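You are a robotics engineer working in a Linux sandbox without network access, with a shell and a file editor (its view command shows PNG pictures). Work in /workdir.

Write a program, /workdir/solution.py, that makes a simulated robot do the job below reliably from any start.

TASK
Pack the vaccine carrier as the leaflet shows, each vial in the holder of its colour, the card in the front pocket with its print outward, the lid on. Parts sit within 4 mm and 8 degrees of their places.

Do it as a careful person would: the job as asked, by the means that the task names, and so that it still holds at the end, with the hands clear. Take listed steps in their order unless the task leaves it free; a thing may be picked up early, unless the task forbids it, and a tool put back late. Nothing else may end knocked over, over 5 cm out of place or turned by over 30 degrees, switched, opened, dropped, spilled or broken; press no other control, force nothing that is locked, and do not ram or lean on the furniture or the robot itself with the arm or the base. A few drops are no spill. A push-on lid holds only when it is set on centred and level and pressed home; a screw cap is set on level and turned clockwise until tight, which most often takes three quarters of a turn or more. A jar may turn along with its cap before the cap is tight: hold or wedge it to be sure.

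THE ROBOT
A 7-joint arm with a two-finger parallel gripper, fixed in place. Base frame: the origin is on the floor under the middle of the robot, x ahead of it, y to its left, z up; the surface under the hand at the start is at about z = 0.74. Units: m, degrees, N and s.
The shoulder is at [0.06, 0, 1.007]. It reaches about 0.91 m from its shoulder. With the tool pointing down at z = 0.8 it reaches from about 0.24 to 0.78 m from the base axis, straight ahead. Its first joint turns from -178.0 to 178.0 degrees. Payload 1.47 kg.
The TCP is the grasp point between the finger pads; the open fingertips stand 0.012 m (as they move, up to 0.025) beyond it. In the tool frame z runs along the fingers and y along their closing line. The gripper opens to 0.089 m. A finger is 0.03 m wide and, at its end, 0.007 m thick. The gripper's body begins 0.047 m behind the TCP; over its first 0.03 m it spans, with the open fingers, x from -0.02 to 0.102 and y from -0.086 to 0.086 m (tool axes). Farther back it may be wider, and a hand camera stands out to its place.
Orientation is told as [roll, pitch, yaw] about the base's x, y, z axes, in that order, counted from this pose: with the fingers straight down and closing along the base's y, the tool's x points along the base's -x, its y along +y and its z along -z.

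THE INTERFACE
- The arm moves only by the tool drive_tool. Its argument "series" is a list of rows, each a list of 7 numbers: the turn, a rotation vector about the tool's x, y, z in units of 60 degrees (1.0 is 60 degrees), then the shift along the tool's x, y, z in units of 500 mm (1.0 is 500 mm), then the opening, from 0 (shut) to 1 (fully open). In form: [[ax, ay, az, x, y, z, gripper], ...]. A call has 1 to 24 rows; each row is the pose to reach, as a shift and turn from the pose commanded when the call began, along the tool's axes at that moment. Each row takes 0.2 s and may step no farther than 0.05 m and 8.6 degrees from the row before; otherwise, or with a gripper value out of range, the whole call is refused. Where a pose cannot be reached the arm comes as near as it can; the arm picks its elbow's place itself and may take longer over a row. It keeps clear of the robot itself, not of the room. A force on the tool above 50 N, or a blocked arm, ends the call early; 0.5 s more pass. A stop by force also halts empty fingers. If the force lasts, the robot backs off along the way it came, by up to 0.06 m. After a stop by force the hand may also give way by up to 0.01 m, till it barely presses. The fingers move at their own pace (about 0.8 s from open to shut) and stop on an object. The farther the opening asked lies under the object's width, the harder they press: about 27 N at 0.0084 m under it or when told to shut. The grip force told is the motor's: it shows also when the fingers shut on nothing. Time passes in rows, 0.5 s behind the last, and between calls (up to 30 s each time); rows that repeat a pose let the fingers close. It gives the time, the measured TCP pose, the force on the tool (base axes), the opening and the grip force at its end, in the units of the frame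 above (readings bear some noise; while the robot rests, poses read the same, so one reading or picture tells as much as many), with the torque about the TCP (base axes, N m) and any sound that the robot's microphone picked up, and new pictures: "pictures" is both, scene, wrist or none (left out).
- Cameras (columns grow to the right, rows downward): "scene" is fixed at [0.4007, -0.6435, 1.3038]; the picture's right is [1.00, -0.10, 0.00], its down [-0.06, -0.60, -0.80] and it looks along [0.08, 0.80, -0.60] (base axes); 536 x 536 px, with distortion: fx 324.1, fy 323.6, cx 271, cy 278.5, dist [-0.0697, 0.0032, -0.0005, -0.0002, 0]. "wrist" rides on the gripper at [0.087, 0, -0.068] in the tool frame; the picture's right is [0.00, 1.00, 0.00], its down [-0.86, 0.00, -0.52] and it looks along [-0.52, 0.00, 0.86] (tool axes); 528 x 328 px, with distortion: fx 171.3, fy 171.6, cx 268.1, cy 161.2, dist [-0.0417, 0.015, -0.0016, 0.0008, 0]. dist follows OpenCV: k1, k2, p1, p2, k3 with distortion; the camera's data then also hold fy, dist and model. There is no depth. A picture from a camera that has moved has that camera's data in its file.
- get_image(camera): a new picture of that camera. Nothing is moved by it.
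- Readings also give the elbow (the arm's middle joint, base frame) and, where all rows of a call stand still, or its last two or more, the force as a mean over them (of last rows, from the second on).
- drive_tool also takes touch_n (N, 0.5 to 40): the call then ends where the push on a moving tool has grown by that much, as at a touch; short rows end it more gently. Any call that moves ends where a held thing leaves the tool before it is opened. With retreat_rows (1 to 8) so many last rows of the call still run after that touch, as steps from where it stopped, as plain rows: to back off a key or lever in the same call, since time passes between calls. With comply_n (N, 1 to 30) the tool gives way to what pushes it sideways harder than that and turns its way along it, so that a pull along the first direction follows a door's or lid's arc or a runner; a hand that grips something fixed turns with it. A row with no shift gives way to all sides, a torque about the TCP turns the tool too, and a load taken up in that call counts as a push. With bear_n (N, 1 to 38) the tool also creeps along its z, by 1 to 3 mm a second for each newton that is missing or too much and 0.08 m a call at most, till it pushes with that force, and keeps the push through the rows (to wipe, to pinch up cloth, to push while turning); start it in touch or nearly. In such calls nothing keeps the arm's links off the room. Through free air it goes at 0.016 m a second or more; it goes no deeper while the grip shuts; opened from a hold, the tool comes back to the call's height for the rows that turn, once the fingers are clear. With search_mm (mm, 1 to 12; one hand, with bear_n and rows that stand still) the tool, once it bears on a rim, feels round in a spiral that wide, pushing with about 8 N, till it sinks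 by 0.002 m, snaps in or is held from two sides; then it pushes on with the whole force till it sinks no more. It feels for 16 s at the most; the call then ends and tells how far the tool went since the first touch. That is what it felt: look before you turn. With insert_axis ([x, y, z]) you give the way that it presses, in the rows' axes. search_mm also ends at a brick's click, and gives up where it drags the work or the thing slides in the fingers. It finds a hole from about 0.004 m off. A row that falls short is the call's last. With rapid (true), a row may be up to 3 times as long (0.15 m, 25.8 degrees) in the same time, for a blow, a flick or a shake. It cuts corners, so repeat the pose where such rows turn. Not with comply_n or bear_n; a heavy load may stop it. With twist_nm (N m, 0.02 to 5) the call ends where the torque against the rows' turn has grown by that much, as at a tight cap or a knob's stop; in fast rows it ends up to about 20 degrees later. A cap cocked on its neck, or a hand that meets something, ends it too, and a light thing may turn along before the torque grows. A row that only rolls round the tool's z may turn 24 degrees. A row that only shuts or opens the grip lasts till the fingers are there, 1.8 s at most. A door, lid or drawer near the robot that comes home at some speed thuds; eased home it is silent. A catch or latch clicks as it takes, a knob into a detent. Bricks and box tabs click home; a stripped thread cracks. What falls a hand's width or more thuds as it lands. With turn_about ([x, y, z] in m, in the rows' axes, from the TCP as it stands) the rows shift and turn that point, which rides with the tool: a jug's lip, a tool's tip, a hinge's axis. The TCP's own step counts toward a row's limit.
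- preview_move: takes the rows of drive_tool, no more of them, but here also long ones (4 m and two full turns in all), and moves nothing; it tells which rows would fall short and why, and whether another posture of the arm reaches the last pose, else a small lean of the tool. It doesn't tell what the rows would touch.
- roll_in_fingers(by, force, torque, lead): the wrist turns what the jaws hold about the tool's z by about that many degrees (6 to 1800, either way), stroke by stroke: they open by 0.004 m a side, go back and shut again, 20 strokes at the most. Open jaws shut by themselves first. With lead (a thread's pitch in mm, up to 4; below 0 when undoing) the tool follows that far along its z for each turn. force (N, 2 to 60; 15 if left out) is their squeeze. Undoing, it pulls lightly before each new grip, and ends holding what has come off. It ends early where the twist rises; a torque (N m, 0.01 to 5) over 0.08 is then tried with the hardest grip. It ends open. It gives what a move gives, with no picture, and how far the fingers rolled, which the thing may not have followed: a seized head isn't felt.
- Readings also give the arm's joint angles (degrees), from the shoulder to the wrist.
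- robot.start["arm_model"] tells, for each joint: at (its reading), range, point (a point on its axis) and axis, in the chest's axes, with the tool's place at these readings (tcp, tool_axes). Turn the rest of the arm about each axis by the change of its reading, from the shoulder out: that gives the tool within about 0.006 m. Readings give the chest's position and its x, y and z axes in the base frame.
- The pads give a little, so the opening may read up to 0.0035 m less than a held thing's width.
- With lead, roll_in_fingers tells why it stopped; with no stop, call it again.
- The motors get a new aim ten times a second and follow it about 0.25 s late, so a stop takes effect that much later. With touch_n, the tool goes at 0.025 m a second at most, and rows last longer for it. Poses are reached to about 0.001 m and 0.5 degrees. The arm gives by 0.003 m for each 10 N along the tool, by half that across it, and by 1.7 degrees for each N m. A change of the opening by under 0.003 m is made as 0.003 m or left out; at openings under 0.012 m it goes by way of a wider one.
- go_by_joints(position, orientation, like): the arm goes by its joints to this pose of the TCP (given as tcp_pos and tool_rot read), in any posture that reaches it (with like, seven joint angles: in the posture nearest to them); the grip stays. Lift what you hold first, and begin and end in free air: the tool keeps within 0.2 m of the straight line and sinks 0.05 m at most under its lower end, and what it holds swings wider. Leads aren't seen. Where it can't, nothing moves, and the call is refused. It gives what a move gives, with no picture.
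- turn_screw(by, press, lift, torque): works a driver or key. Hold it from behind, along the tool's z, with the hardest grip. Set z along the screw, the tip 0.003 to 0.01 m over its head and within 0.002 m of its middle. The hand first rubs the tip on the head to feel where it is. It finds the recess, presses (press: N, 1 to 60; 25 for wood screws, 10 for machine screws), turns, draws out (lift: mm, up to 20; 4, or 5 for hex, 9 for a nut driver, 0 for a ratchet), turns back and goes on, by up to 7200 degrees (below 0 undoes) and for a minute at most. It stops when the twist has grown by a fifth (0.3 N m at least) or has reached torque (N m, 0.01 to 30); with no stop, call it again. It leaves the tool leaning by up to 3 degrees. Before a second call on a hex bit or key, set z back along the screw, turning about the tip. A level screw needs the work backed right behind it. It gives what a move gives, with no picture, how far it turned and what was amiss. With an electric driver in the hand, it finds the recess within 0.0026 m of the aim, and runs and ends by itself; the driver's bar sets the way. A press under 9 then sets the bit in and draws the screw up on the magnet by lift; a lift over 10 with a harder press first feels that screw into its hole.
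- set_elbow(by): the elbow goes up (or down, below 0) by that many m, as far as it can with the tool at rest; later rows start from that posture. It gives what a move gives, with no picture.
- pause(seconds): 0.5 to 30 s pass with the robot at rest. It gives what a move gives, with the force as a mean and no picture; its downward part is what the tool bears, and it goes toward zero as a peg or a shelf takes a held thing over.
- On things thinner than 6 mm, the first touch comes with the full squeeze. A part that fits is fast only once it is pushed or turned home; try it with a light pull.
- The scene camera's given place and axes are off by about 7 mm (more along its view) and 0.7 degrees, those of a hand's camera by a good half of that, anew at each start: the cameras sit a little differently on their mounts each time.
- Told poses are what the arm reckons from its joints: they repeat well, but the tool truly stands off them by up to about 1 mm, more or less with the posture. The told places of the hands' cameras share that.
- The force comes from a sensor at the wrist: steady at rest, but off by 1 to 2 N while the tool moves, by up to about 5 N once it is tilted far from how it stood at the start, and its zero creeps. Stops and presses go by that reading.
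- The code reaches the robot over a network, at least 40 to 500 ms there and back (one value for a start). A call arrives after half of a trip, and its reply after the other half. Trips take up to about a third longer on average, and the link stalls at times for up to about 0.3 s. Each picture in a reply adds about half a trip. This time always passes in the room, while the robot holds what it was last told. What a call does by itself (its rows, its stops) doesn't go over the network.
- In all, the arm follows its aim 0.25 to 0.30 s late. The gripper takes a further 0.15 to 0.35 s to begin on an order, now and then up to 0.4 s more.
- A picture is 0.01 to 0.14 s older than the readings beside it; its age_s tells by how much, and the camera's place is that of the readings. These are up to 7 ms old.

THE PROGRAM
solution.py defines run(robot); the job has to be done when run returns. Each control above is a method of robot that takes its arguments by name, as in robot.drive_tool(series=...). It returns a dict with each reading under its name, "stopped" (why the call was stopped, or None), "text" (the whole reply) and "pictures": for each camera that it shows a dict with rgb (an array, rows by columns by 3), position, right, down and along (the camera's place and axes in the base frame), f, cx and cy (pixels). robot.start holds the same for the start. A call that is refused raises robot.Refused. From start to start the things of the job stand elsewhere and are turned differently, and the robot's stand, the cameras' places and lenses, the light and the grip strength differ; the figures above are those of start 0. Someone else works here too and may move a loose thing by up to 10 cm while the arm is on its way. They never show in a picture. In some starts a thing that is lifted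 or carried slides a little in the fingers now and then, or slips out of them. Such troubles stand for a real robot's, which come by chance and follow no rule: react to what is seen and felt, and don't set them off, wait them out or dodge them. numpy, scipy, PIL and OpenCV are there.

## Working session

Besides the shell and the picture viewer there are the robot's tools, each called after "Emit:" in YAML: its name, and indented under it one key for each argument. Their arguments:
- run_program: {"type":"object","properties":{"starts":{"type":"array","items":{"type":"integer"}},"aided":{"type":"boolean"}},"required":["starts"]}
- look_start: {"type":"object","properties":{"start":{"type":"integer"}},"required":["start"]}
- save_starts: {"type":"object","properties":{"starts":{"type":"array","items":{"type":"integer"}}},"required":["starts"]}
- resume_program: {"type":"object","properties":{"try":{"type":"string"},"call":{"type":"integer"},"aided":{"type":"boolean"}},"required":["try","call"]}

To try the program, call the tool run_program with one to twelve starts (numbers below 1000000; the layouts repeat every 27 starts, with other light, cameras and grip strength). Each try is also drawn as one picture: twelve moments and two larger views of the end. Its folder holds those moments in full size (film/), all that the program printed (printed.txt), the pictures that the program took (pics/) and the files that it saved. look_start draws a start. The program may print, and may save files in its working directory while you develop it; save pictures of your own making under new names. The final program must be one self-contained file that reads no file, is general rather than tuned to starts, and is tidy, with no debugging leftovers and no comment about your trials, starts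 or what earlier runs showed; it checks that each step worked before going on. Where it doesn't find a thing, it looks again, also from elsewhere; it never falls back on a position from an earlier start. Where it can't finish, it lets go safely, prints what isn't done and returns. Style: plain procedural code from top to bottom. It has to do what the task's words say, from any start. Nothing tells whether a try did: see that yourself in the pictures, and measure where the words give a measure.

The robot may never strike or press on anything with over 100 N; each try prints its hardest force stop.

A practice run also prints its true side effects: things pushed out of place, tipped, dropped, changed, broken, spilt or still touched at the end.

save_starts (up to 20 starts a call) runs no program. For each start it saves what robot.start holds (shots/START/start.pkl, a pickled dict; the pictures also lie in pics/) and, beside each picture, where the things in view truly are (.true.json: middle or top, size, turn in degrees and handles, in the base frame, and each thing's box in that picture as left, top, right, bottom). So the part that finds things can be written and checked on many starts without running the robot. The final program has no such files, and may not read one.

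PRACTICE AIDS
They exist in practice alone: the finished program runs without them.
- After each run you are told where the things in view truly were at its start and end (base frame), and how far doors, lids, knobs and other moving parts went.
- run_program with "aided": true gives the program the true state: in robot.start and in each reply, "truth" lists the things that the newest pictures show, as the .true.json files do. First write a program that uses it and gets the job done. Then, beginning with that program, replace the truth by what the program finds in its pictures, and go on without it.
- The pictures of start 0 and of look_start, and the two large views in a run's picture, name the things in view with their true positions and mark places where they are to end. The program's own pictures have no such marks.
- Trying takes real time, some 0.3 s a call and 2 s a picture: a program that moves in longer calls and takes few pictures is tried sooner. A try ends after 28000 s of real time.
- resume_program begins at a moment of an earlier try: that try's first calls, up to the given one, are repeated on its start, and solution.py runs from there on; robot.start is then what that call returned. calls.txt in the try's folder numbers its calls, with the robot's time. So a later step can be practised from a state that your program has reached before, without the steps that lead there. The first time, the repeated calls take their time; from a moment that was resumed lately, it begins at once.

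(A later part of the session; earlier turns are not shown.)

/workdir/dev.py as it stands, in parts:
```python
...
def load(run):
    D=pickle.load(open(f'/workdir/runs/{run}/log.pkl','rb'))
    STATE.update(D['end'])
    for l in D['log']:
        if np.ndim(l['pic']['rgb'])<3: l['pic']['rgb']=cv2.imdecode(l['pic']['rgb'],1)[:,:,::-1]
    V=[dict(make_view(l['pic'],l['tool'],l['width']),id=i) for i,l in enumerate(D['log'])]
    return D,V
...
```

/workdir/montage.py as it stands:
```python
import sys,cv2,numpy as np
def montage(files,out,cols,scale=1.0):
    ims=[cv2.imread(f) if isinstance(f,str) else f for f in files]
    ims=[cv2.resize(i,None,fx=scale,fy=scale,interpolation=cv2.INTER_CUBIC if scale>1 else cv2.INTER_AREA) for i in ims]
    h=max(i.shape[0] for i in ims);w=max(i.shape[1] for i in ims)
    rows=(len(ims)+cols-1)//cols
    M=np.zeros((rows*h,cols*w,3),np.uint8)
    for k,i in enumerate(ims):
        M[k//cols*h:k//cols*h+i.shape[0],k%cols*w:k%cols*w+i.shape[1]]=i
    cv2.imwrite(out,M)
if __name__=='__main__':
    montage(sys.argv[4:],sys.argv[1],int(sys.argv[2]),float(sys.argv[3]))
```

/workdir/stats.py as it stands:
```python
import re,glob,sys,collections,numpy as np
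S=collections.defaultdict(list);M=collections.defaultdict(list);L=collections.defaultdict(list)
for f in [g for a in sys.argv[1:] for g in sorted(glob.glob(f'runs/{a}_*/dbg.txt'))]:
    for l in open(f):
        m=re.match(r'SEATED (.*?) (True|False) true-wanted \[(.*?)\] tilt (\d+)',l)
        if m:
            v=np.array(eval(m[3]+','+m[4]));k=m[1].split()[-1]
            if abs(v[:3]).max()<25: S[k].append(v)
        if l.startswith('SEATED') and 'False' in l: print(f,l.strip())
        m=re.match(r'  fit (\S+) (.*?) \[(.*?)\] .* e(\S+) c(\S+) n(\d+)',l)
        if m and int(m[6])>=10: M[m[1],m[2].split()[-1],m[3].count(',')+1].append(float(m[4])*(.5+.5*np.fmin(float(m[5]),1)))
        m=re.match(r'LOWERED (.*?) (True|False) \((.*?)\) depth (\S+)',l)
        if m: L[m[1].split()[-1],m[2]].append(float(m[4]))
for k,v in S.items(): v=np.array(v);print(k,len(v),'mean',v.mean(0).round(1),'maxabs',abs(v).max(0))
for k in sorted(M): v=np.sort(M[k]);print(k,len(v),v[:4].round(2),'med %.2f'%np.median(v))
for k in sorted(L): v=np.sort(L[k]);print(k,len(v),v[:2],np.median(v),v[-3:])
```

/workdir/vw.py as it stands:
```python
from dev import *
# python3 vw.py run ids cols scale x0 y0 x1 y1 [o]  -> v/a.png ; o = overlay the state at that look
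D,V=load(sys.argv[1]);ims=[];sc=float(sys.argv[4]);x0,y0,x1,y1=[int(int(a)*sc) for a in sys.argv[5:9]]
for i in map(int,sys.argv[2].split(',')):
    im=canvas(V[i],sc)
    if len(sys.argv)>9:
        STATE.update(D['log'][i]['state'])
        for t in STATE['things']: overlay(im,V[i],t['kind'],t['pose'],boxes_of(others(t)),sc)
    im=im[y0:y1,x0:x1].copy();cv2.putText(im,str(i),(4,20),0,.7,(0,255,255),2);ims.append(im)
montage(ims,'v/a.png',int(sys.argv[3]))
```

```bash
cd /workdir; cp solution.py sol_021.py; python3 stats.py 021; for s in 9 10 21 13 15 16; do echo == $s; grep -A400 "PLAN cover" runs/021_start$s/dbg.txt | grep "fit seated\|SEATED\|LOWERED\|bear_n\|SOUND\|fit_held lid\|TRUTH lid\|PLAN" | cut -c1-200; done
```

```text
holder 12 mean [0.6 0.4 1.  0. ] maxabs [1.9 0.9 1.6 0. ]
vial 48 mean [ 0.4 -0.3  0.2  0. ] maxabs [1.8 2.3 1.  0. ]
thermometer 6 mean [ 0.9 -0.3  0.8  0. ] maxabs [2.3 1.2 1.5 0. ]
pack 25 mean [ 0.5  0.1 -0.2  0. ] maxabs [1.7 0.8 0.6 0. ]
cover 3 mean [ 0.7 -0.   0.7  0. ] maxabs [1.1 0.4 1.1 0. ]
card 2 mean [1.1 0.2 0.4 2. ] maxabs [1.6 0.7 0.7 2. ]
lid 4 mean [-0.   0.6  0.4  0. ] maxabs [0.9 0.7 0.7 0. ]
('find_carrier', 'carrier', 6) 12 [0.89 0.89 0.9  0.92] med 0.93
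('fit_held', 'cover', 1) 10 [0.76 0.81 0.83 0.86] med 0.88
('fit_held', 'holder', 1) 12 [0.76 0.93 0.94 0.95] med 0.95
('fit_held', 'lid', 1) 10 [0.8  0.83 0.88 0.9 ] med 0.92
('fit_held', 'pack', 1) 32 [0.32 0.37 0.38 0.4 ] med 0.61
('pick', 'card', 1) 6 [0.72 0.84 0.87 0.93] med 0.90
('pick', 'cover', 1) 7 [0.23 0.61 0.67 0.7 ] med 0.70
('pick', 'holder', 1) 12 [0.88 0.93 0.93 0.95] med 0.97
('pick', 'lid', 1) 6 [0.89 0.93 0.96 0.96] med 0.96
('pick', 'pack', 1) 26 [0.69 0.71 0.77 0.77] med 0.83
('pick', 'thermometer', 1) 6 [0.84 0.9  0.94 0.95] med 0.94
('pick', 'vial', 1) 48 [0.45 0.64 0.66 0.66] med 0.87
('refit', 'card', 1) 6 [0.68 0.72 0.81 0.89] med 0.85
('refit', 'card', 2) 6 [0.73 0.76 0.89 0.91] med 0.90
('refit', 'cover', 1) 7 [0.94 0.95 0.95 0.96] med 0.96
('refit', 'cover', 2) 6 [0.75 0.75 0.82 0.83] med 0.82
('refit', 'holder', 1) 66 [0.69 0.8  0.85 0.88] med 1.00
('refit', 'holder', 2) 12 [0.82 0.91 0.94 0.95] med 0.98
('refit', 'lid', 1) 6 [0.99 0.99 1.   1.  ] med 1.00
('refit', 'lid', 2) 6 [0.9  0.92 0.93 0.99] med 0.96
('refit', 'pack', 1) 27 [0.29 0.57 0.65 0.67] med 0.77
('refit', 'pack', 2) 26 [0.65 0.66 0.69 0.7 ] med 0.81
('refit', 'thermometer', 1) 6 [0.92 0.98 1.   1.  ] med 1.00
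('refit', 'thermometer', 2) 6 [0.85 0.9  0.93 0.93] med 0.93
('refit', 'vial', 1) 48 [0.69 0.7  0.72 0.73] med 0.84
('refit', 'vial', 2) 48 [0.6  0.7  0.7  0.72] med 0.86
('review', 'pack', 1) 1 [0.29] med 0.29
('review', 'vial', 1) 2 [0.41 0.44] med 0.42
('seated', 'card', 1) 6 [0.89 0.94 1.   1.  ] med 1.00
('seated', 'cover', 1) 6 [0.97 0.97 0.99 0.99] med 0.99
('seated', 'holder', 1) 12 [0.96 0.97 0.97 0.99] med 1.00
('seated', 'lid', 1) 12 [0.95 0.96 0.96 0.97] med 0.99
('seated', 'pack', 1) 25 [0.55 0.74 0.77 0.78] med 0.88
('seated', 'pack', 2) 1 [0.66] med 0.66
('seated', 'thermometer', 1) 6 [0.9  0.94 0.95 1.  ] med 0.97
('seated', 'vial', 1) 48 [0.51 0.57 0.6  0.69] med 0.81
('track_carrier', 'carrier', 1) 224 [0.69 0.8  0.82 0.84] med 0.96
('card', 'True') 6 [2.1 2.1] 3.5999999999999996 [4.3 5.  9.5]
('cover', 'True') 6 [0.2 0.3] 0.35 [0.4 0.4 0.8]
('holder', 'True') 12 [1.2 1.4] 1.65 [1.9 2.2 2.2]
('lid', 'True') 6 [-0.5 -0.3] -0.1 [-0.1  0.   0.3]
('pack', 'False') 7 [12.7 84.4] 84.7 [84.7 84.8 84.9]
('pack', 'True') 23 [-1.7 -1.1] -0.2 [0.3 3.4 4.9]
('thermometer', 'True') 6 [-0.1  0. ] 0.4 [0.4 1.1 3.7]
('vial', 'True') 48 [-1.6 -0.8] 0.25 [2.7 3.1 3.6]
== 9
PLAN cover effort 0.5 [0.713, -0.345, 0.784, 179.995, 15.0, 0.0] [0.676, 0.049, 0.881, 182.779, 15.0, 0.0]
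LOWERED cover True (0, 0) depth 0.4 [1.9, 1.4, -0.6] (0.0001 0.0005 0.1004 y-0.2 t0.1)
  fit seated cover [81] (0.6810 0.0486 0.8399 y2.7 t0.4) e0.99 c1.00 n68 d [0.1, 0.0, -0.6] [0.1, -0.4, -0.1]
SEATED cover True 
PLAN card effort 2.1 [0.564, -0.365, 0.868, 90.452, 0.0, 0.0] [0.551, 0.042, 0.916, 92.757, 0.0, -1.0]
LOWERED card True (0, 0) depth 9.5 [2.6, 1.4, -1.6] (-0.1275 -0.0006 0.0625 y-0.1 t1.3)
  fit seated card [85] (0.5529 0.0425 0.7939 y3.0 t0.7) e1.00 c1.00 n36 d [0.7, 0.1, 0.5] [0.1, -0.6, 0.2]
SEATED card True 
PLAN lid effort 6.2 [0.758, 0.329, 0.807, 270.176, 30.0, 10.0] [0.677, 0.036, 0.946, 272.8, 30.0, 10.0]
  fit fit_held lid [89] (0.6876 0.0493 0.9318 y178.1 t7.7) e0.98 c1.00 n57 d [-6.3, -0.1, 0.3] [0.3, 7.7, -4.5]
  fit fit_held lid [90] (0.6811 0.0493 0.9013 y-177.5 t0.3) e0.95 c1.00 n57 d [0.1, -0.1, -0.1] [-0.0, 0.1, -0.0]
LOWERED lid True (0, 0) depth 0.0 [0.9, 1.0, -2.4] (-0.0003 -0.0003 0.1385 y179.8 t0.2)
  fit seated lid [91] (0.6809 0.0488 0.8784 y2.6 t0.2) e1.00 c1.00 n74 d [-0.3, 0.1, -0.5] [-0.0, 0.2, -0.2]
SEATED lid True 
  drive 475 {'bear_n': 36, 'comply_n': 3} t 922.0 stop  err 0.0005 [0.6816, 0.0484, 0.9679] F [0.8, 1.7, 35.4] w 0.0 
  fit seated lid [92] (0.6807 0.0475 0.8786 y2.5 t0.2) e1.00 c1.00 n46 d [-0.6, -1.1, -0.3] [-0.1, 0.1, -0.3]
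SEATED lid True 
== 10
PLAN cover effort 0.2 [0.667, -0.196, 0.782, 180.042, 10.0, 0.0] [0.644, 0.189, 0.88, 179.423, 10.0, 0.0]
LOWERED cover True (0, 0) depth 0.8 [-0.5, 0.1, 0.3] (0.0006 -0.0003 0.1008 y0.0 t0.3)
  fit seated cover [82] (0.6489 0.1887 0.8404 y-0.7 t0.6) e0.97 c1.00 n70 d [1.0, -0.4, 0.1] [0.1, -0.6, -0.2]
SEATED cover True 
PLAN card effort 2.6 [0.515, -0.215, 0.865, 89.094, 0.0, 0.0] [0.517, 0.19, 0.916, 89.508, 0.0, -1.0]
LOWERED card True (0, 0) depth 2.1 [1.8, -0.8, 0.5] (-0.1281 -0.0008 0.0551 y-0.1 t1.0)
  fit seated card [86] (0.5196 0.1894 0.7946 y-0.8 t1.3) e0.89 c1.00 n36 d [0.2, -0.6, 1.2] [-0.3, -1.2, -0.3]
SEATED card True 
PLAN lid effort 8.1 [0.714, 0.477, 0.808, 269.956, 30.0, 15.0] [0.641, 0.177, 0.946, 269.553, 30.0, 15.0]
  fit fit_held lid [90] (0.6591 0.1877 0.9465 y171.3 t13.4) e0.95 c0.86 n58 d [-11.4, 1.0, -0.1] [0.5, 13.5, -8.0]
  fit fit_held lid [91] (0.6474 0.1901 0.9015 y179.8 t0.1) e0.97 c0.71 n59 d [0.5, -0.1, -0.1] [-0.0, -0.1, 0.1]
LOWERED lid True (0, 0) depth -0.3 [-0.7, 0.0, -1.3] (-0.0002 -0.0001 0.1382 y-179.9 t0.3)
  fit seated lid [92] (0.6474 0.1893 0.8782 y-0.3 t0.1) e0.96 c1.00 n76 d [-0.3, 0.0, -0.7] [0.1, -0.0, 0.3]
SEATED lid True 
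  drive 477 {'bear_n': 36, 'comply_n': 3} t 923.2 stop  err 0.0005 [0.6482, 0.1897, 0.968] F [-2.7, -0.5, 36.7] w 0.0 
  fit seated lid [93] (0.6467 0.1876 0.8784 y-0.5 t0.1) e0.98 c1.00 n46 d [-1.1, -1.7, -0.5] [-0.0, -0.1, 0.0]
SEATED lid True 
== 21
PLAN cover effort 0.2 [0.665, -0.296, 0.784, 179.651, 10.0, 0.0] [0.598, 0.1, 0.88, 176.122, 10.0, 0.0]
LOWERED cover True (0, 0) depth 0.4 [-0.3, -0.5, -0.4] (0.0002 -0.0001 0.1004 y0.1 t0.3)
  fit seated cover [98] (0.6010 0.0991 0.8401 y-3.5 t0.7) e0.97 c1.00 n70 d [0.2, -0.1, -0.4] [0.2, -0.6, 0.3]
SEATED cover True 
PLAN card effort 2.4 [0.513, -0.315, 0.869, 89.234, 0.0, 0.0] [0.471, 0.108, 0.916, 86.173, 0.0, -1.0]
LOWERED card True (0, 0) depth 2.1 [-0.1, -0.9, -0.8] (-0.1283 -0.0009 0.0551 y0.1 t1.0)
  fit seated card [102] (0.4723 0.1037 0.7948 y-4.6 t1.5) e0.94 c1.00 n36 d [-0.4, -2.3, 1.4] [-1.2, -1.0, -0.7]
SEATED card True 
PLAN lid effort 4.3 [0.718, 0.373, 0.808, 272.9, 30.0, 5.0] [0.598, 0.085, 0.947, 266.123, 30.0, 5.0]
  fit fit_held lid [106] (0.6040 0.0986 0.9110 y-6.6 t3.7) e0.98 c0.86 n56 d [2.9, 0.2, -5.8] [0.4, -3.7, -2.5]
  fit fit_held lid [107] (0.6013 0.0975 0.9014 y-4.0 t0.2) e1.00 c0.86 n56 d [0.1, -0.1, -0.2] [0.0, -0.0, -0.0]
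LOWERED lid True (0, 0) depth -0.1 [-0.2, -0.5, -2.8] (-0.0003 0.0005 0.1384 y-0.2 t0.1)
  fit seated lid [108] (0.6008 0.0993 0.8785 y-4.0 t0.2) e0.96 c1.00 n72 d [-0.5, 0.5, -0.5] [-0.1, 0.2, -0.1]
SEATED lid True 
  drive 557 {'bear_n': 36, 'comply_n': 3} t 1012.8 stop  err 0.0004 [0.6009, 0.0986, 0.9678] F [-2.8, 0.2, 36.9] w 0.0 
  fit seated lid [109] (0.5997 0.0981 0.8787 y-3.9 t0.3) e1.00 c1.00 n48 d [-1.6, -0.7, -0.3] [-0.1, -0.3, -0.1]
SEATED lid True 
== 13
PLAN cover effort 0.2 [0.614, -0.295, 0.782, 179.94, 10.0, 0.0] [0.602, 0.094, 0.879, 181.728, 10.0, 0.0]
LOWERED cover True (0, 0) depth 0.3 [1.0, -0.4, -0.5] (-0.0006 -0.0003 0.1003 y-0.2 t0.4)
  fit seated cover [87] (0.6044 0.0945 0.8393 y1.2 t0.4) e0.99 c1.00 n69 d [-0.4, 0.1, -0.1] [-0.1, -0.4, -0.7]
SEATED cover True true-wanted [1.1, -0.4, 1.1] tilt 0
PLAN card effort 2.2 [0.464, -0.314, 0.865, 89.68, 0.0, 0.0] [0.474, 0.09, 0.915, 91.811, -0.0, -1.0]
LOWERED card True (0, 0) depth 4.3 [2.3, 0.0, -0.3] (-0.1283 0.0004 0.0573 y-0.1 t0.8)
  fit seated card [91] (0.4762 0.0898 0.7931 y1.8 t0.3) e1.00 c1.00 n36 d [-0.3, -0.5, 0.8] [-0.0, -0.3, 0.0]
SEATED card True true-wanted [1.6, -0.3, 0.7] tilt 2
PLAN lid effort 1.5 [0.669, 0.383, 0.81, 269.973, 15.0, 0.0] [0.605, 0.088, 0.948, 271.723, 15.0, 0.0]
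  TRUTH lid carrier lid tool-frame diff [0.2, 0.4, -0.5] tilt 0 w 0.018
  fit fit_held lid [95] (0.6052 0.0937 0.9006 y2.0 t0.2) e1.00 c1.00 n43 d [-0.4, -1.1, -0.4] [-0.1, -0.0, -0.0]
LOWERED lid True (0, 0) depth 0.3 [1.8, 0.2, -2.9] (-0.0004 -0.0002 0.1388 y-0.1 t0.1)
  fit seated lid [96] (0.6048 0.0943 0.8774 y1.6 t0.1) e0.95 c1.00 n76 d [-0.4, -0.0, -0.4] [0.1, 0.0, -0.1]
SEATED lid True true-wanted [0.8, 0.6, 0.7] tilt 0
  drive 492 {'bear_n': 36, 'comply_n': 3} t 1114.8 stop  err 0.0011 [0.6064, 0.0942, 0.9671] F [-0.4, 0.1, 35.9] w 0.0 
  fit seated lid [97] (0.6045 0.0930 0.8777 y1.6 t0.1) e1.00 c1.00 n48 d [-0.7, -1.3, -0.1] [0.0, 0.1, -0.1]
SEATED lid True true-wanted [-0.2, 0.7, 0.7] tilt 0
== 15
PLAN cover effort 0.2 [0.615, -0.246, 0.782, 179.813, 10.0, 0.0] [0.594, 0.155, 0.879, 182.293, 10.0, 0.0]
PLAN cover effort 0.2 [0.611, -0.181, 0.782, 180.046, 10.0, 0.0] [0.594, 0.155, 0.879, 182.293, 10.0, 0.0]
LOWERED cover True (0, 0) depth 0.2 [-0.5, 0.9, 0.4] (-0.0006 0.0002 0.1002 y-0.1 t0.3)
  fit seated cover [86] (0.5974 0.1552 0.8405 y2.0 t0.6) e1.00 c1.00 n71 d [-0.0, 0.4, 0.5] [0.4, -0.4, -0.3]
SEATED cover True true-wanted [0.6, 0.1, 0.6] tilt 0
PLAN card effort 2.4 [0.464, -0.265, 0.867, 89.787, 0.0, 0.0] [0.467, 0.15, 0.915, 92.288, 0.0, -1.0]
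LOWERED card True (0, 0) depth 2.9 [2.1, 0.2, 0.6] (-0.1277 0.0003 0.0559 y0.0 t1.3)
  fit seated card [90] (0.4695 0.1487 0.7935 y2.5 t0.5) e1.00 c1.00 n36 d [0.1, 0.3, 0.6] [0.1, -0.5, 0.2]
SEATED card True true-wanted [0.6, 0.7, 0.1] tilt 2
PLAN lid effort 2.0 [0.662, 0.427, 0.809, 269.28, 25.0, 0.0] [0.598, 0.143, 0.947, 272.293, 25.0, 0.0]
  TRUTH lid carrier lid tool-frame diff [0.8, 0.3, -0.2] tilt 0 w 0.0181
  fit fit_held lid [94] (0.5977 0.1545 0.9000 y-177.8 t0.2) e0.97 c0.86 n59 d [0.1, 0.0, 0.0] [0.1, -0.1, 0.0]
LOWERED lid True (0, 0) depth -0.1 [0.4, 0.5, -2.0] (-0.0001 0.0000 0.1384 y-179.9 t0.1)
  fit seated lid [95] (0.5977 0.1549 0.8780 y2.3 t0.1) e0.99 c1.00 n79 d [-0.2, 0.4, -0.4] [-0.1, 0.0, 0.0]
SEATED lid True true-wanted [0.1, 0.5, 0.1] tilt 0
  drive 481 {'bear_n': 36, 'comply_n': 3} t 1025.2 stop  err 0.0009 [0.5984, 0.1551, 0.968] F [-2.4, 0.4, 35.7] w 0.0 
  fit seated lid [96] (0.5967 0.1528 0.8782 y2.2 t0.1) e1.00 c1.00 n46 d [-1.3, -1.7, -0.2] [-0.1, -0.1, -0.0]
SEATED lid True true-wanted [-0.9, 0.5, 0.1] tilt 0
== 16
PLAN cover effort 0.2 [0.716, -0.246, 0.783, 179.89, 10.0, 0.0] [0.69, 0.153, 0.879, 177.092, 10.0, 0.0]
LOWERED cover True (0, 0) depth 0.3 [0.6, -0.8, -0.7] (-0.0004 -0.0001 0.1003 y-0.3 t0.3)
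  fit seated cover [82] (0.6936 0.1526 0.8398 y-3.7 t0.7) e0.99 c1.00 n70 d [-0.0, -0.1, -0.4] [0.2, -0.6, -0.9]
SEATED cover True true-wanted [0.3, 0.3, 0.3] tilt 0
PLAN card effort 2.5 [0.564, -0.265, 0.868, 90.513, 0.0, 0.0] [0.563, 0.159, 0.916, 87.189, 0.0, -1.0]
LOWERED card True (0, 0) depth 5.0 [2.2, -0.4, -1.7] (-0.1280 0.0004 0.0580 y0.1 t1.1)
  fit seated card [86] (0.5648 0.1587 0.7934 y-2.9 t0.4) e1.00 c1.00 n36 d [-0.6, 0.1, 0.1] [0.1, -0.4, -0.1]
SEATED card True 
PLAN lid effort 9.2 [0.757, 0.419, 0.808, 270.596, 30.0, 15.0] [0.687, 0.141, 0.946, 267.219, 30.0, 15.0]
  fit fit_held lid [90] (0.7047 0.1508 0.9469 y169.2 t13.7) e0.98 c1.00 n51 d [-11.0, 1.9, 0.2] [1.0, 13.8, -7.9]
  fit fit_held lid [91] (0.6946 0.1530 0.9017 y177.5 t0.3) e0.94 c0.71 n51 d [-0.1, -0.4, 0.2] [-0.0, -0.1, 0.1]
LOWERED lid True (0, 0) depth -0.5 [0.5, -0.5, -2.9] (0.0004 -0.0007 0.1380 y180.0 t0.2)
  fit seated lid [92] (0.6944 0.1530 0.8788 y-2.9 t0.2) e0.97 c1.00 n73 d [0.4, 0.2, -0.0] [-0.2, 0.0, -0.1]
SEATED lid True 
  drive 477 {'bear_n': 36, 'comply_n': 3} t 887.8 stop  err 0.0006 [0.694, 0.1528, 0.968] F [-1.2, -1.1, 35.9] w 0.0 
  fit seated lid [93] (0.6926 0.1509 0.8785 y-2.9 t0.2) e1.00 c1.00 n45 d [-1.3, -1.9, -0.2] [-0.1, -0.1, -0.1]
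SEATED lid True 
```

View /workdir/runs/021_start16/film.png

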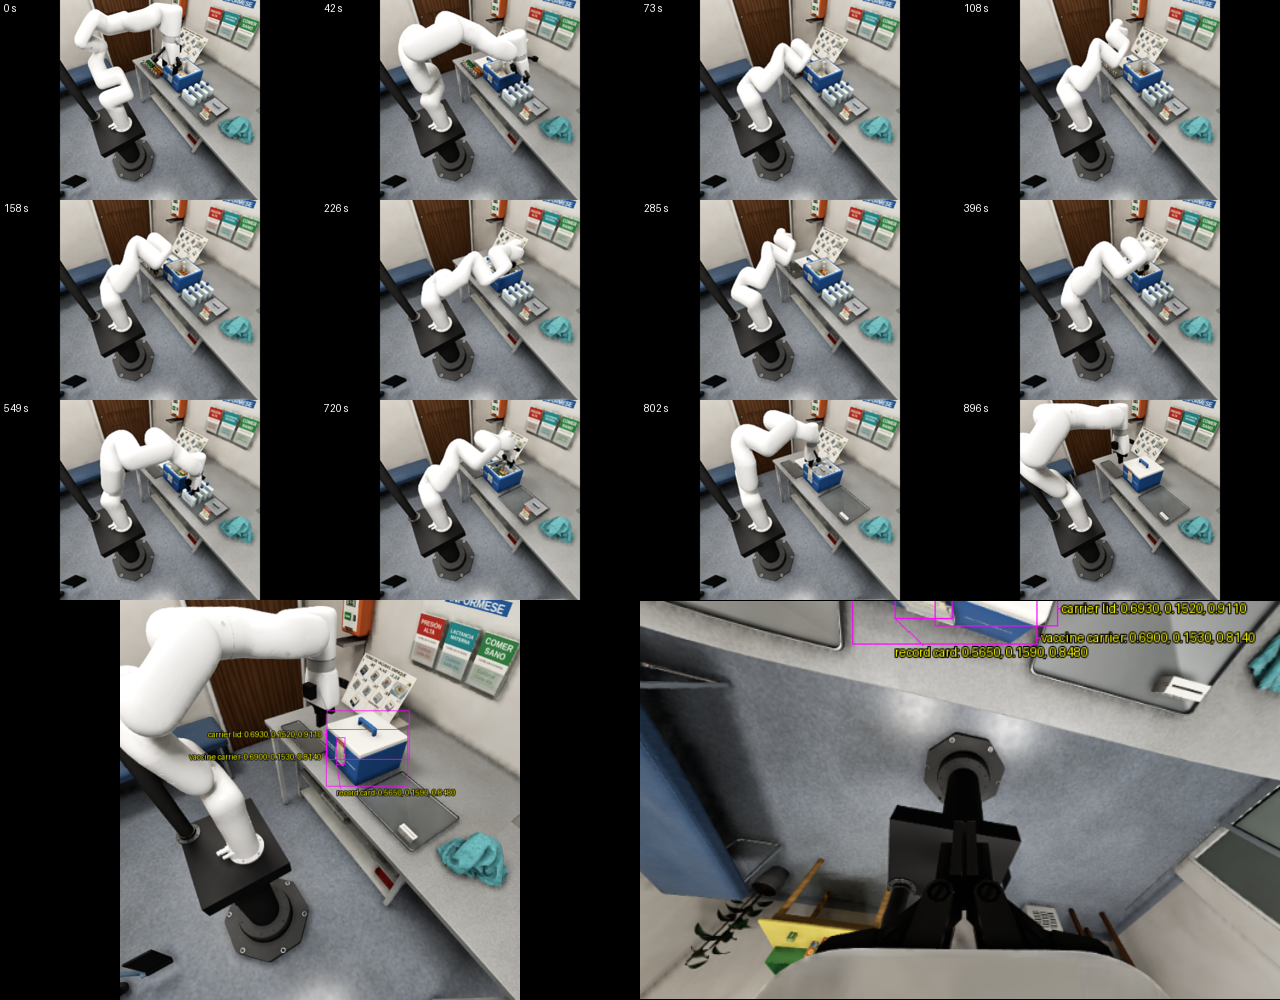

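```bash
cd /workdir && n=$(grep -n "pack slipped" runs/021_start21/dbg.txt | head -1 | cut -d: -f1); sed -n "$((n-12)),$((n+100))p" runs/021_start21/dbg.txt | grep -v "track_c" | cut -c1-190
```

```text
LOOK 68 put/line_up call 329 [0.596, 0.021, 1.021, 86.4, 10.2, 0.0] q [9, 13, -3, 92, -10, 77, 102]
  TRUTH pack coolant pack tool-frame diff [-3.0, 0.0, 12.5] tilt 0 w 0.0229
  fit fit_held pack [68] (0.5904 0.0122 0.8968 y-87.5 t2.8) e0.63 c0.89 n43 d [1.3, -4.3, -5.1] [-2.4, 1.0, 6.5]
LOOK 69 put/line_up call 333 [0.598, 0.021, 1.021, 80.0, 9.9, 0.1] q [9, 14, -3, 90, -9, 79, 108]
  TRUTH pack coolant pack tool-frame diff [-3.4, -0.2, 12.2] tilt 0 w 0.0229
  fit fit_held pack [69] (0.5941 0.0136 0.8941 y-94.2 t1.6) e0.86 c0.89 n43 d [0.7, -2.3, -7.5] [-1.1, 0.4, -0.3]
  drive 336 {'touch_n': 3.5} t 607.3 stop  err 0.0008 [0.5986, 0.0213, 0.9561] F [-0.8, -0.4, -3.8] w 0.0229 
  drive 337 {'touch_n': 3.5} t 612.6 stop stopped in row 24: the force on the tool changed by as much  err 0.0017 [0.5982, 0.0212, 0.8926] F [-1.0, -1.0, -2.2] w 0.0229 
LOWERED pack False (0, 0) depth 12.7 [-1.0, -1.0, -2.2] (0.0001 -0.0856 0.0327 y-89.9 t0.1)
  drive 338 {} t 613.9 stop stopped in row 4: the held thing left the tool; the commande err 0.0007 [0.598, 0.0206, 0.905] F [-0.6, -0.5, -0.4] w 0.0088 
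PRINT Setback: the pack slipped out of the fingers.
LOOK 70 fallen_in/seated call 340 [0.598, 0.021, 0.94, 80.0, 10.2, -0.2] q [10, 16, -4, 101, -10, 66, 110]
  fit seated pack [70] (0.5975 0.0163 0.7562 y86.4 t0.2) e0.78 c1.00 n23 d [3.6, -0.9, -4.3] [-0.1, -0.2, 0.3]
LOOK 71 fallen_in/seated/watch call 342 [0.585, 0.07, 0.959, 101.1, 9.9, 0.0] q [11, 12, 0, 104, -11, 64, 95]
  fit seated pack [70, 71] (0.5951 0.0188 0.7587 y86.8 t2.6) e0.69 c0.92 n75 d [5.4, 1.1, -1.9] [1.1, -2.4, 0.7]
SEATED pack True true-wanted [0.1, 0.7, -0.5] tilt 0
LOOK 72 seated call 343 [0.585, 0.07, 0.959, 101.1, 9.9, 0.0] q [11, 12, 0, 104, -11, 64, 95]
  fit seated pack [72] (0.5953 0.0205 0.7587 y86.6 t3.4) e0.79 c0.88 n52 d [7.1, 1.0, -1.8] [0.8, -3.3, 0.5]
SEATED pack True true-wanted [0.1, 0.7, -0.5] tilt 0
PLAN pack effort 1.4 [0.639, -0.135, 0.864, 179.404, 10.0, 0.0] [0.607, 0.177, 0.88, 266.154, 10.0, 0.0]
LOOK 73 pick/watch call 345 [0.594, -0.135, 0.992, 179.8, 10.0, 0.2] q [-9, 7, -6, 107, 4, 56, -17]
  fit refit pack [73] (0.6469 -0.1344 0.7435 y-1.4 t0.0) e0.70 c1.00 n57 d [0.4, 1.0, -1.0] [0.0, 0.0, -0.8]
LOOK 74 pick call 349 [0.639, -0.134, 0.898, 178.5, 10.3, -0.1] q [-9, 21, -5, 105, 6, 45, -16]
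  fit pick pack [74] (0.6461 -0.1344 0.7447 y-0.5 t0.0) e0.81 c1.00 n48 d [-0.8, 0.0, 1.3] [0.0, 0.0, 0.9]
  fit refit pack [73, 74] (0.6465 -0.1345 0.7453 y-0.5 t0.0) e0.73 c1.00 n104 d [-0.5, -0.1, 1.9] [0.0, 0.0, 0.9]
  drive 351 {'touch_n': 4} t 631.5 stop  err 0.0006 [0.6387, -0.1348, 0.8648] F [-0.3, -0.2, -0.6] w 0.0359 
PICKED pack 0.0229 23.8 [-0.5, -0.1, -4.0]
LOOK 75 put/line_up call 356 [0.607, 0.176, 1.021, 266.1, 10.2, -0.1] q [2, 17, 14, 88, 6, 72, -72]
  TRUTH pack coolant pack tool-frame diff [-1.4, 0.3, 3.4] tilt 0 w 0.0229
  fit fit_held pack [75] (0.6072 0.1855 0.8985 y86.0 t1.2) e0.70 c0.78 n44 d [1.8, 0.7, -3.1] [0.3, -1.3, -0.1]
  drive 359 {'touch_n': 3.5} t 650.6 stop  err 0.0007 [0.6053, 0.1767, 0.956] F [-0.5, -0.3, -3.7] w 0.0229 
  drive 360 {'touch_n': 3.5} t 656.0 stop  err 0.0001 [0.6052, 0.1769, 0.8911] F [-0.4, -0.4, -3.8] w 0.0229 
  drive 361 {'touch_n': 3.5} t 657.2 stop  err 0.0003 [0.6053, 0.1769, 0.8883] F [-0.5, -0.4, -3.2] w 0.0229 
  drive 362 {'touch_n': 3.5} t 659.5 stop stopped in row 9: the force on the tool changed by as much a err 0.0084 [0.6049, 0.1767, 0.8836] F [-0.8, -0.3, -1.9] w 0.0229 
LOWERED pack True (0, 0) depth 3.4 [-0.8, -0.3, -1.9] (-0.0002 0.0855 0.0234 y90.1 t0.1)
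LOOK 76 seated call 366 [0.605, 0.177, 0.94, 266.2, 10.3, -0.0] q [2, 19, 14, 99, 6, 59, -74]
  fit seated pack [76] (0.6039 0.1834 0.7589 y86.5 t0.4) e0.83 c1.00 n24 d [-1.2, 1.5, -1.6] [0.4, -0.1, 0.3]
SEATED pack True true-wanted [0.5, -0.5, -0.6] tilt 0
PLAN pack effort 1.0 [0.7, -0.137, 0.865, 179.321, 10.0, 0.0] [0.678, 0.094, 0.88, 176.199, 10.0, 0.0]
LOOK 77 pick/watch call 368 [0.652, -0.136, 0.994, 179.5, 10.1, -0.1] q [-8, 19, -6, 92, 5, 60, -16]
  fit refit pack [77] (0.7087 -0.1345 0.7439 y-0.4 t0.0) e0.67 c1.00 n46 d [1.6, 2.3, -1.9] [0.0, 0.0, 0.3]
LOOK 78 pick call 372 [0.701, -0.135, 0.899, 180.0, 9.7, 0.3] q [-8, 33, -5, 86, 6, 52, -16]
  fit pick pack [78] (0.7083 -0.1340 0.7448 y-0.7 t0.0) e0.82 c1.00 n49 d [-0.4, 0.5, 0.9] [0.0, 0.0, -0.3]
  fit refit pack [77, 78] (0.7084 -0.1342 0.7447 y-0.7 t0.0) e0.66 c1.00 n94 d [-0.3, 0.3, 0.8] [0.0, 0.0, -0.3]
  drive 374 {'touch_n': 4} t 677.8 stop  err 0.0002 [0.7013, -0.1341, 0.8643] F [-0.6, -0.1, -0.5] w 0.0356 
PICKED pack 0.0229 23.7 [-0.1, -0.7, -3.9]
LOOK 79 put/line_up call 379 [0.678, 0.094, 1.022, 175.5, 10.1, -0.1] q [10, 22, -1, 83, -2, 66, 14]
  TRUTH pack coolant pack tool-frame diff [-1.8, 0.2, 6.5] tilt 0 w 0.0229
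  fit fit_held pack [79] (0.6828 0.0911 0.8992 y-2.4 t1.2) e0.45 c0.78 n42 d [-1.7, -2.3, -2.5] [-1.3, -0.1, 1.9]
  drive 382 {'touch_n': 3.5} t 695.0 stop stopped in row 21: the force on the tool changed by as much  err 0.0090 [0.6801, 0.0938, 0.9653] F [-0.4, -0.4, -2.7] w 0.0229 
LOWERED pack False (0, 0) depth 84.9 [-0.4, -0.4, -2.7] (0.0859 -0.0006 0.1049 y0.1 t0.2)
LOOK 80 put/line_up call 387 [0.68, 0.094, 1.021, 175.6, 10.1, 0.2] q [11, 22, -1, 82, -2, 66, 15]
  TRUTH pack coolant pack tool-frame diff [-4.8, 0.7, 5.9] tilt 4 w 0.0229
  fit fit_held pack [80] (0.6848 0.0930 0.9003 y-3.3 t0.4) e0.47 c0.78 n43 d [-1.9, -0.4, -1.3] [-0.2, 0.2, 0.8]
  drive 390 {'touch_n': 3.5} t 708.3 stop stopped in row 22: the force on the tool changed by as much  err 0.0087 [0.6794, 0.0945, 0.9649] F [0.3, -0.9, -2.3] w 0.0229 
LOWERED pack False (0, 0) depth 84.6 [0.3, -0.9, -2.3] (0.0859 0.0009 0.1046 y-0.1 t0.7)
LOOK 81 put/line_up call 395 [0.679, 0.094, 1.022, 175.8, 9.9, -0.3] q [10, 22, -1, 82, -2, 66, 14]
  TRUTH pack coolant pack tool-frame diff [-4.9, 0.5, 4.9] tilt 4 w 0.0229
  fit fit_held pack [81] (0.6851 0.0925 0.8995 y-2.3 t1.6) e0.56 c0.89 n43 d [-0.6, -2.0, -2.2] [-1.1, 1.2, 1.6]
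  drive 398 {'touch_n': 3.5} t 721.7 stop stopped in row 22: the force on the tool changed by as much  err 0.0088 [0.6815, 0.0944, 0.9652] F [0.0, -0.4, -2.5] w 0.0229 
LOWERED pack False (0.0015, 0) depth 84.8 [0.0, -0.4, -2.5] (0.0874 -0.0003 0.1048 y0.0 t0.0)
LOOK 82 put/line_up call 403 [0.679, 0.094, 1.022, 175.9, 10.2, -0.3] q [10, 22, -1, 82, -2, 66, 14]
  TRUTH pack coolant pack tool-frame diff [-5.6, 0.7, 4.9] tilt 5 w 0.0229
  fit fit_held pack [82] (0.6845 0.0926 0.8997 y-3.3 t1.9) e0.47 c0.89 n43 d [-2.1, -2.2, -2.1] [-1.1, 1.8, 0.5]
  drive 406 {'touch_n': 3.5} t 735.0 stop stopped in row 22: the force on the tool changed by as much  err 0.0088 [0.6786, 0.0948, 0.9651] F [-0.3, -0.4, -2.6] w 0.0229 
LOWERED pack False (-0.0015, 0) depth 84.7 [-0.3, -0.4, -2.6] (0.0848 -0.0003 0.1047 y-0.0 t0.1)
LOOK 83 put/line_up call 411 [0.68, 0.095, 1.022, 175.9, 10.1, 0.0] q [10, 22, -1, 82, -2, 66, 14]
  TRUTH pack coolant pack tool-frame diff [-6.0, -0.1, 5.4] tilt 5 w 0.0229
  fit fit_held pack [83] (0.6851 0.0930 0.9003 y-3.7 t1.2) e0.42 c0.89 n43 d [-1.7, -1.6, -2.1] [-0.8, 0.9, 0.2]
  drive 414 {'touch_n': 3.5} t 748.4 stop stopped in row 22: the force on the tool changed by as much  err 0.0085 [0.6798, 0.0957, 0.9651] F [-0.4, -1.2, -2.1] w 0.0229 
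LOWERED pack False (0, 0.0015) depth 84.7 [-0.4, -1.2, -2.1] (0.0857 0.0008 0.1047 y0.0 t0.1)
LOOK 84 put/line_up call 419 [0.68, 0.095, 1.021, 175.9, 10.1, 0.0] q [10, 22, -1, 82, -2, 66, 14]
  TRUTH pack coolant pack tool-frame diff [-7.0, 0.6, 5.4] tilt 6 w 0.0229
  fit fit_held pack [84] (0.6856 0.0919 0.8994 y-0.1 t1.4) e0.40 c0.89 n42 d [-1.2, -2.4, -2.1] [-1.4, 0.2, 3.8]
  drive 422 {'touch_n': 3.5} t 761.8 stop stopped in row 22: the force on the tool changed by as much  err 0.0081 [0.6802, 0.0931, 0.9648] F [-0.2, -0.4, -1.8] w 0.0229 
LOWERED pack False (0, -0.0015) depth 84.4 [-0.2, -0.4, -1.8] (0.0861 -0.0017 0.1044 y0.0 t0.0)
PRINT Setback: the pack does not go into its place.
  drive 426 {'touch_n': 4} t 773.4 stop  err 0.0005 [0.7011, -0.1339, 0.9465] F [-0.5, -0.5, -3.4] w 0.0229 
  drive 427 {'touch_n': 4} t 778.2 stop  err 0.0004 [0.7015, -0.1338, 0.8747] F [-0.6, -0.5, -3.2] w 0.0229 
  drive 428 {'touch_n': 3} t 780.3 stop stopped in row 8: the force on the tool changed by as much a err 0.0148 [0.7017, -0.1339, 0.8713] F [0.0, -0.4, -1.8] w 0.0229 
PLAN pack effort 1.0 [0.701, -0.134, 0.864, 179.256, 10.0, 0.0] [0.679, 0.095, 0.88, 176.126, 10.0, 0.0]
LOOK 85 pick/watch call 433 [0.654, -0.134, 0.992, 179.5, 10.1, -0.3] q [-10, 19, -5, 91, 5, 60, -16]
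  fit review pack [85] (0.7025 -0.1343 0.7443 y-0.2 t0.0) e0.29 c1.00 n56 d [-5.9, -0.1, -0.5] [0.0, 0.0, 0.6]
  fit refit pack [85] (0.7025 -0.1343 0.7443 y-0.2 t0.0) e0.29 c1.00 n56 d [-5.9, -0.1, -0.5] [0.0, 0.0, 0.6]
PRINT Setback: the pack is not where it was.
LOOK 86 next_part/survey/views_from/watch call 435 [0.629, -0.118, 0.947, 168.1, 20.1, -0.2] q [-6, 10, -6, 116, 2, 35, -1]
LOOK 87 next_part/survey/views_from/watch call 437 [0.584, -0.084, 0.957, 95.7, 10.4, 0.1] q [6, 11, -12, 106, -9, 61, 83]
LOOK 88 next_part/survey/views_from/watch call 440 [0.69, -0.181, 0.957, 248.1, 10.0, -0.1] q [-24, 39, 8, 64, 6, 77, -88]
  search pack [86, 87, 88] (0.6990 -0.1345 0.7418 y3.0 t0.0) e0.66 c1.00 n161
PLAN pack effort 1.0 [0.692, -0.135, 0.861, 182.978, 10.0, 0.0] [0.679, 0.095, 0.88, 176.126, 10.0, 0.0]
LOOK 89 pick/watch call 442 [0.644, -0.138, 0.989, 183.3, 10.3, -0.1] q [-12, 17, -3, 94, 5, 59, -20]
  fit refit pack [89] (0.6985 -0.1344 0.7426 y2.2 t0.0) e0.65 c1.00 n46 d [-0.5, 0.2, 0.8] [0.0, 0.0, -0.8]
LOOK 90 pick call 446 [0.692, -0.135, 0.897, 181.8, 9.8, 0.1] q [-11, 31, -2, 89, 5, 51, -17]
  fit pick pack [90] (0.6980 -0.1340 0.7442 y3.3 t0.0) e0.83 c1.00 n48 d [-0.5, 0.4, 1.6] [0.0, 0.0, 1.2]
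  fit refit pack [89, 90] (0.6982 -0.1342 0.7444 y2.9 t0.0) e0.70 c1.00 n105 d [-0.3, 0.2, 1.8] [0.0, 0.0, 0.7]
  drive 448 {'touch_n': 4} t 814.6 stop  err 0.0006 [0.6906, -0.1351, 0.8642] F [-0.4, -0.6, -0.5] w 0.0351 
PICKED pack 0.0229 23.7 [-0.1, -0.4, -4.2]
LOOK 91 put/line_up call 453 [0.68, 0.094, 1.022, 176.2, 10.0, -0.4] q [8, 22, 2, 82, -3, 66, 14]
  TRUTH pack coolant pack tool-frame diff [-2.0, 0.4, 5.5] tilt 0 w 0.0229
  fit fit_held pack [91] (0.6875 0.0949 0.8966 y-0.0 t1.0) e0.63 c0.89 n43 d [0.4, 0.4, -5.2] [-0.1, -1.0, 3.6]
```

```bash
cd /workdir && python3 vw.py 021_start21 68,69,75,79,80,91 3 2 130 60 400 290; cp v/a.png v/b.png; python3 vw.py 021_start21 68,69,75,79,80,91 3 2 130 60 400 290 o; cat dev.py
```

```text
import pickle,time,glob,json,sys,cv2,numpy as np
from montage import montage
for f in sorted(glob.glob('/workdir/src/[a-z]_*.py')): exec(compile(open(f).read(),f,'exec'))
STATE.update(mount=np.eye(4),things=[])
NOBOX=np.zeros((0,5,3))
def tool_from(r): return frame(*r['tcp_pos'],*r['tool_rot'][::-1])@DOWN
def oldviews(path): return [make_view(c,tool_from(r),r['width']) for t,c,r in pickle.load(open(path,'rb'))]
def canvas(view,sc): return cv2.resize(np.clip(view['rgb'],0,255).astype(np.uint8)[:,:,::-1],None,fx=sc,fy=sc,interpolation=cv2.INTER_CUBIC)
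def dot(im,p,sc,col,r=1.2): cv2.circle(im,tuple(int(v) for v in ((p+.5)*sc-.5)*8),int(r*8),col,-1,cv2.LINE_AA,3)
def overlay(im,view,kind,pose,rest,sc):
    e,pts,off,pull=trace(view,kind,pose,rest,1.5)
    for p,o in zip(project(view,pts)[0],off): dot(im,p,sc,(0,255,0) if abs(o)<.7 else (0,0,255) if np.isfinite(o) else (255,0,255))
def crop(im,view,pose,sc,w=140,h=110,z=.04):
    c=project(view,apply(pose,[[0,0,z]]))[0][0]
    x=int(np.clip(c[0]-w/2,0,528-w)*sc);y=int(np.clip(c[1]-h/2,0,328-h)*sc)
    return im[y:y+int(h*sc),x:x+int(w*sc)]
def show(view,kind,pose,rest=NOBOX,sc=3,w=140,h=110,text='',z=.04):
    im=canvas(view,sc);overlay(im,view,kind,pose,rest,sc);im=crop(im,view,pose,sc,w,h,z).copy()
    cv2.putText(im,text,(4,16),0,.5,(0,255,255),1);return im
def ps(T): return '(%.4f %.4f %.4f y%.1f t%.1f)'%(*T[:3,3],yaw_of(T),tilt_of(T))
def rs(r): return ps(r['pose'])+' e%.2f c%.2f n%d'%(r['edges'],r['colour'],r['seen'])
def load(run):
    D=pickle.load(open(f'/workdir/runs/{run}/log.pkl','rb'))
    STATE.update(D['end'])
    for l in D['log']:
        if np.ndim(l['pic']['rgb'])<3: l['pic']['rgb']=cv2.imdecode(l['pic']['rgb'],1)[:,:,::-1]
    V=[dict(make_view(l['pic'],l['tool'],l['width']),id=i) for i,l in enumerate(D['log'])]
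    return D,V
def dims(kind,cases,zs=.0005):
    """cases: (mount,pose,views,rest). Fits per group: dz, growth in x, growth in y (mm), with z of each case held."""
    M=MODELS[kind];E0=M['edges'].copy();G=int(E0[-1,GROUP])+1;g=E0[:,GROUP].astype(int)
    def basis(e):
        o=np.zeros((len(e),3,3));o[:,0,2]=1
        n=unit(np.cross(e[:,ALONG],[0,0,1]));vert=e[:,ALONG][:,2]!=0;n[vert]=[0,1,0]
        ref=e[:,POINT] if kind!='x' else 0
        n*=np.sign((n*ref).sum(1)+1e-12)[:,None]
        o[:,1,0]=n[:,0];o[:,2,1]=n[:,1];return o
    tot=np.zeros((G,3));poses=[c[1] for c in cases]
    for span in(3,3,2,1.5,1.5):
        A=[];b=[]
        for k,(mount,_,views,rest) in enumerate(cases):
            STATE['mount']=mount
            for v in views:
                e,p,off,pull=trace(v,kind,poses[k],rest,span);f=np.isfinite(off)
                if not f.any(): continue
                e,p,off,pull=e[f],p[f],off[f],pull[f]
                r=np.zeros((len(e),3*G+3*len(cases)));loc=pull@poses[k][:3,:3];B=np.einsum('nkj,nj->nk',basis(e),loc)
                for j in range(3): r[np.arange(len(e)),3*e[:,GROUP].astype(int)+j]=B[:,j]
                r[:,3*G+3*k:3*G+3*k+3]=levers(poses[k],p,pull)[:,[0,1,5]]
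                A.append(r);b.append(off)
        A=np.vstack(A);b=np.hstack(b);x=np.zeros(A.shape[1])
        for w in(2,1,.5,.4):
            W=1/(1+((b-A@x)/w)**2)/.25;x=np.linalg.solve(A.T*W@A+np.eye(len(x))/.01**2,A.T@(W*b))
        tot+=x[:3*G].reshape(G,3)
        M['edges']=E0.copy();M['edges'][:,POINT]+=np.einsum('nk,nkj->nj',tot[g],basis(E0))
        for k in range(len(cases)): s=x[3*G+3*k:][:3];poses[k]=poses[k]@nudge([s[0],s[1],0,0,0,s[2]])
    print(kind,'n',len(b),'mad %.2f'%np.median(abs(b-A@x)),'(dz,gx,gy) per group:',np.round(tot*1000,1).tolist());M['edges']=E0
```

View /workdir/v/a.png

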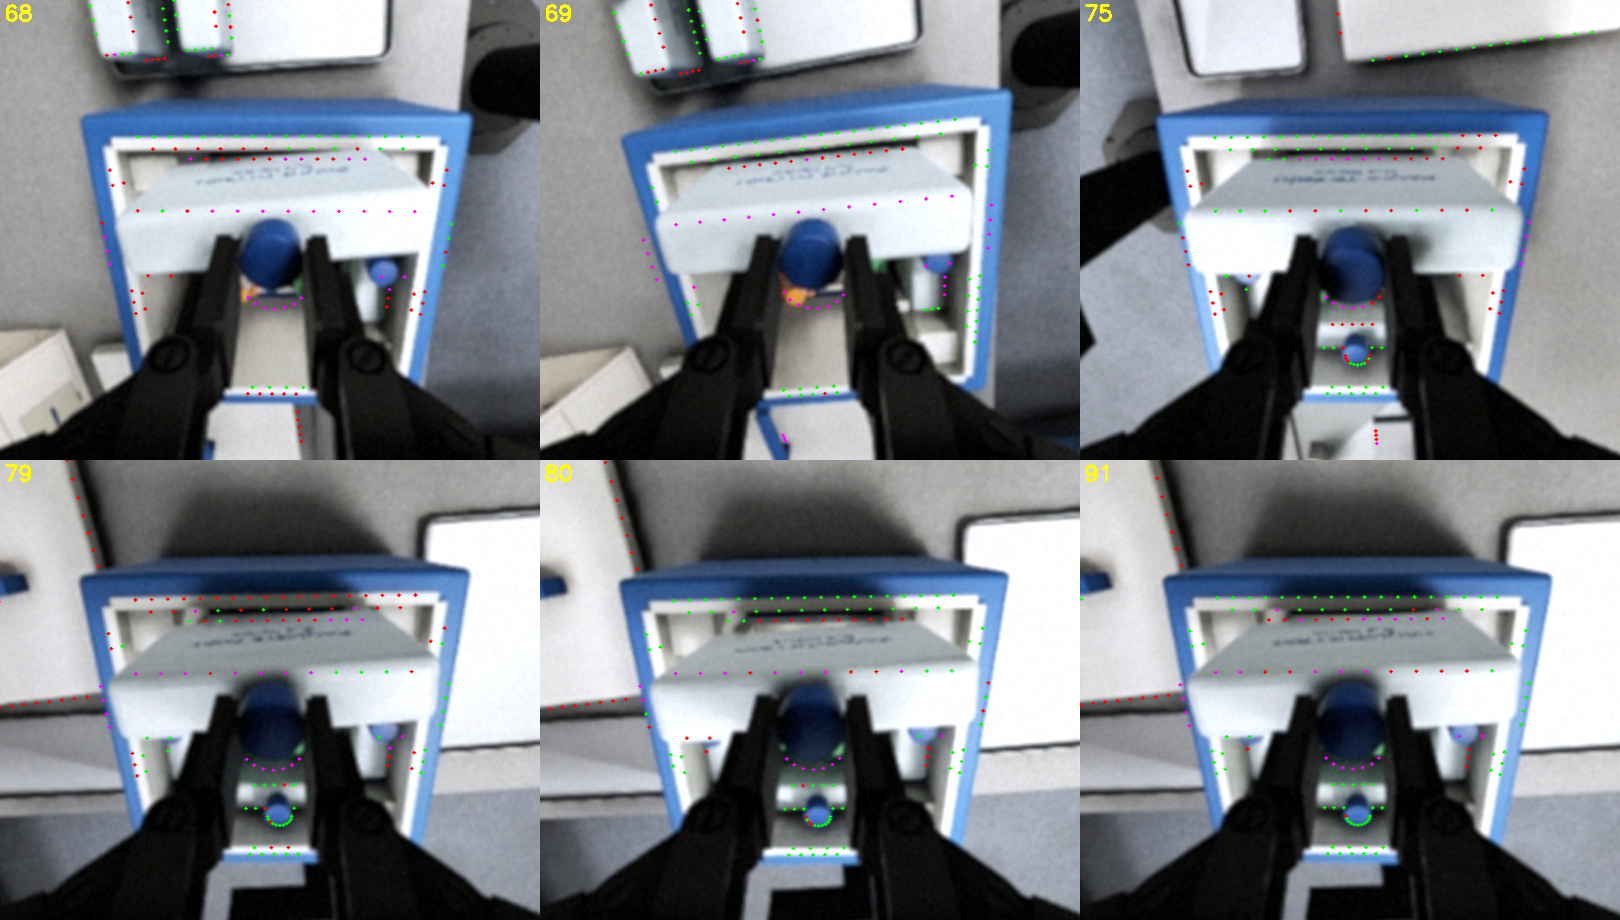

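```bash
cd /workdir && cat > t10.py <<'E'
from dev import *
ims=[]
for run in ['021_start21','021_start13','021_start9','021_start10','021_start15','021_start16','016_start6','016_start8','016_start5','017_start11']:
    D,V=load(run)
    ids=[i for i,l in enumerate(D['log']) if l['state']['held'] and l['state']['held']['kind']=='pack']
    for i in (ids[1],ids[-1]):
        rgb=V[i]['rgb'][110:220,160:380]
        t=np.clip(128+4*(rgb[...,2]-rgb[...,0]),0,255)
        im=np.vstack([rgb[...,::-1],np.dstack([t]*3)]).astype(np.uint8)
        ims.append(cv2.resize(im,None,fx=1.4,fy=1.4))
montage(ims,'v/a.png',5)
E
python3 t10.py
```

```text
(no output)
```

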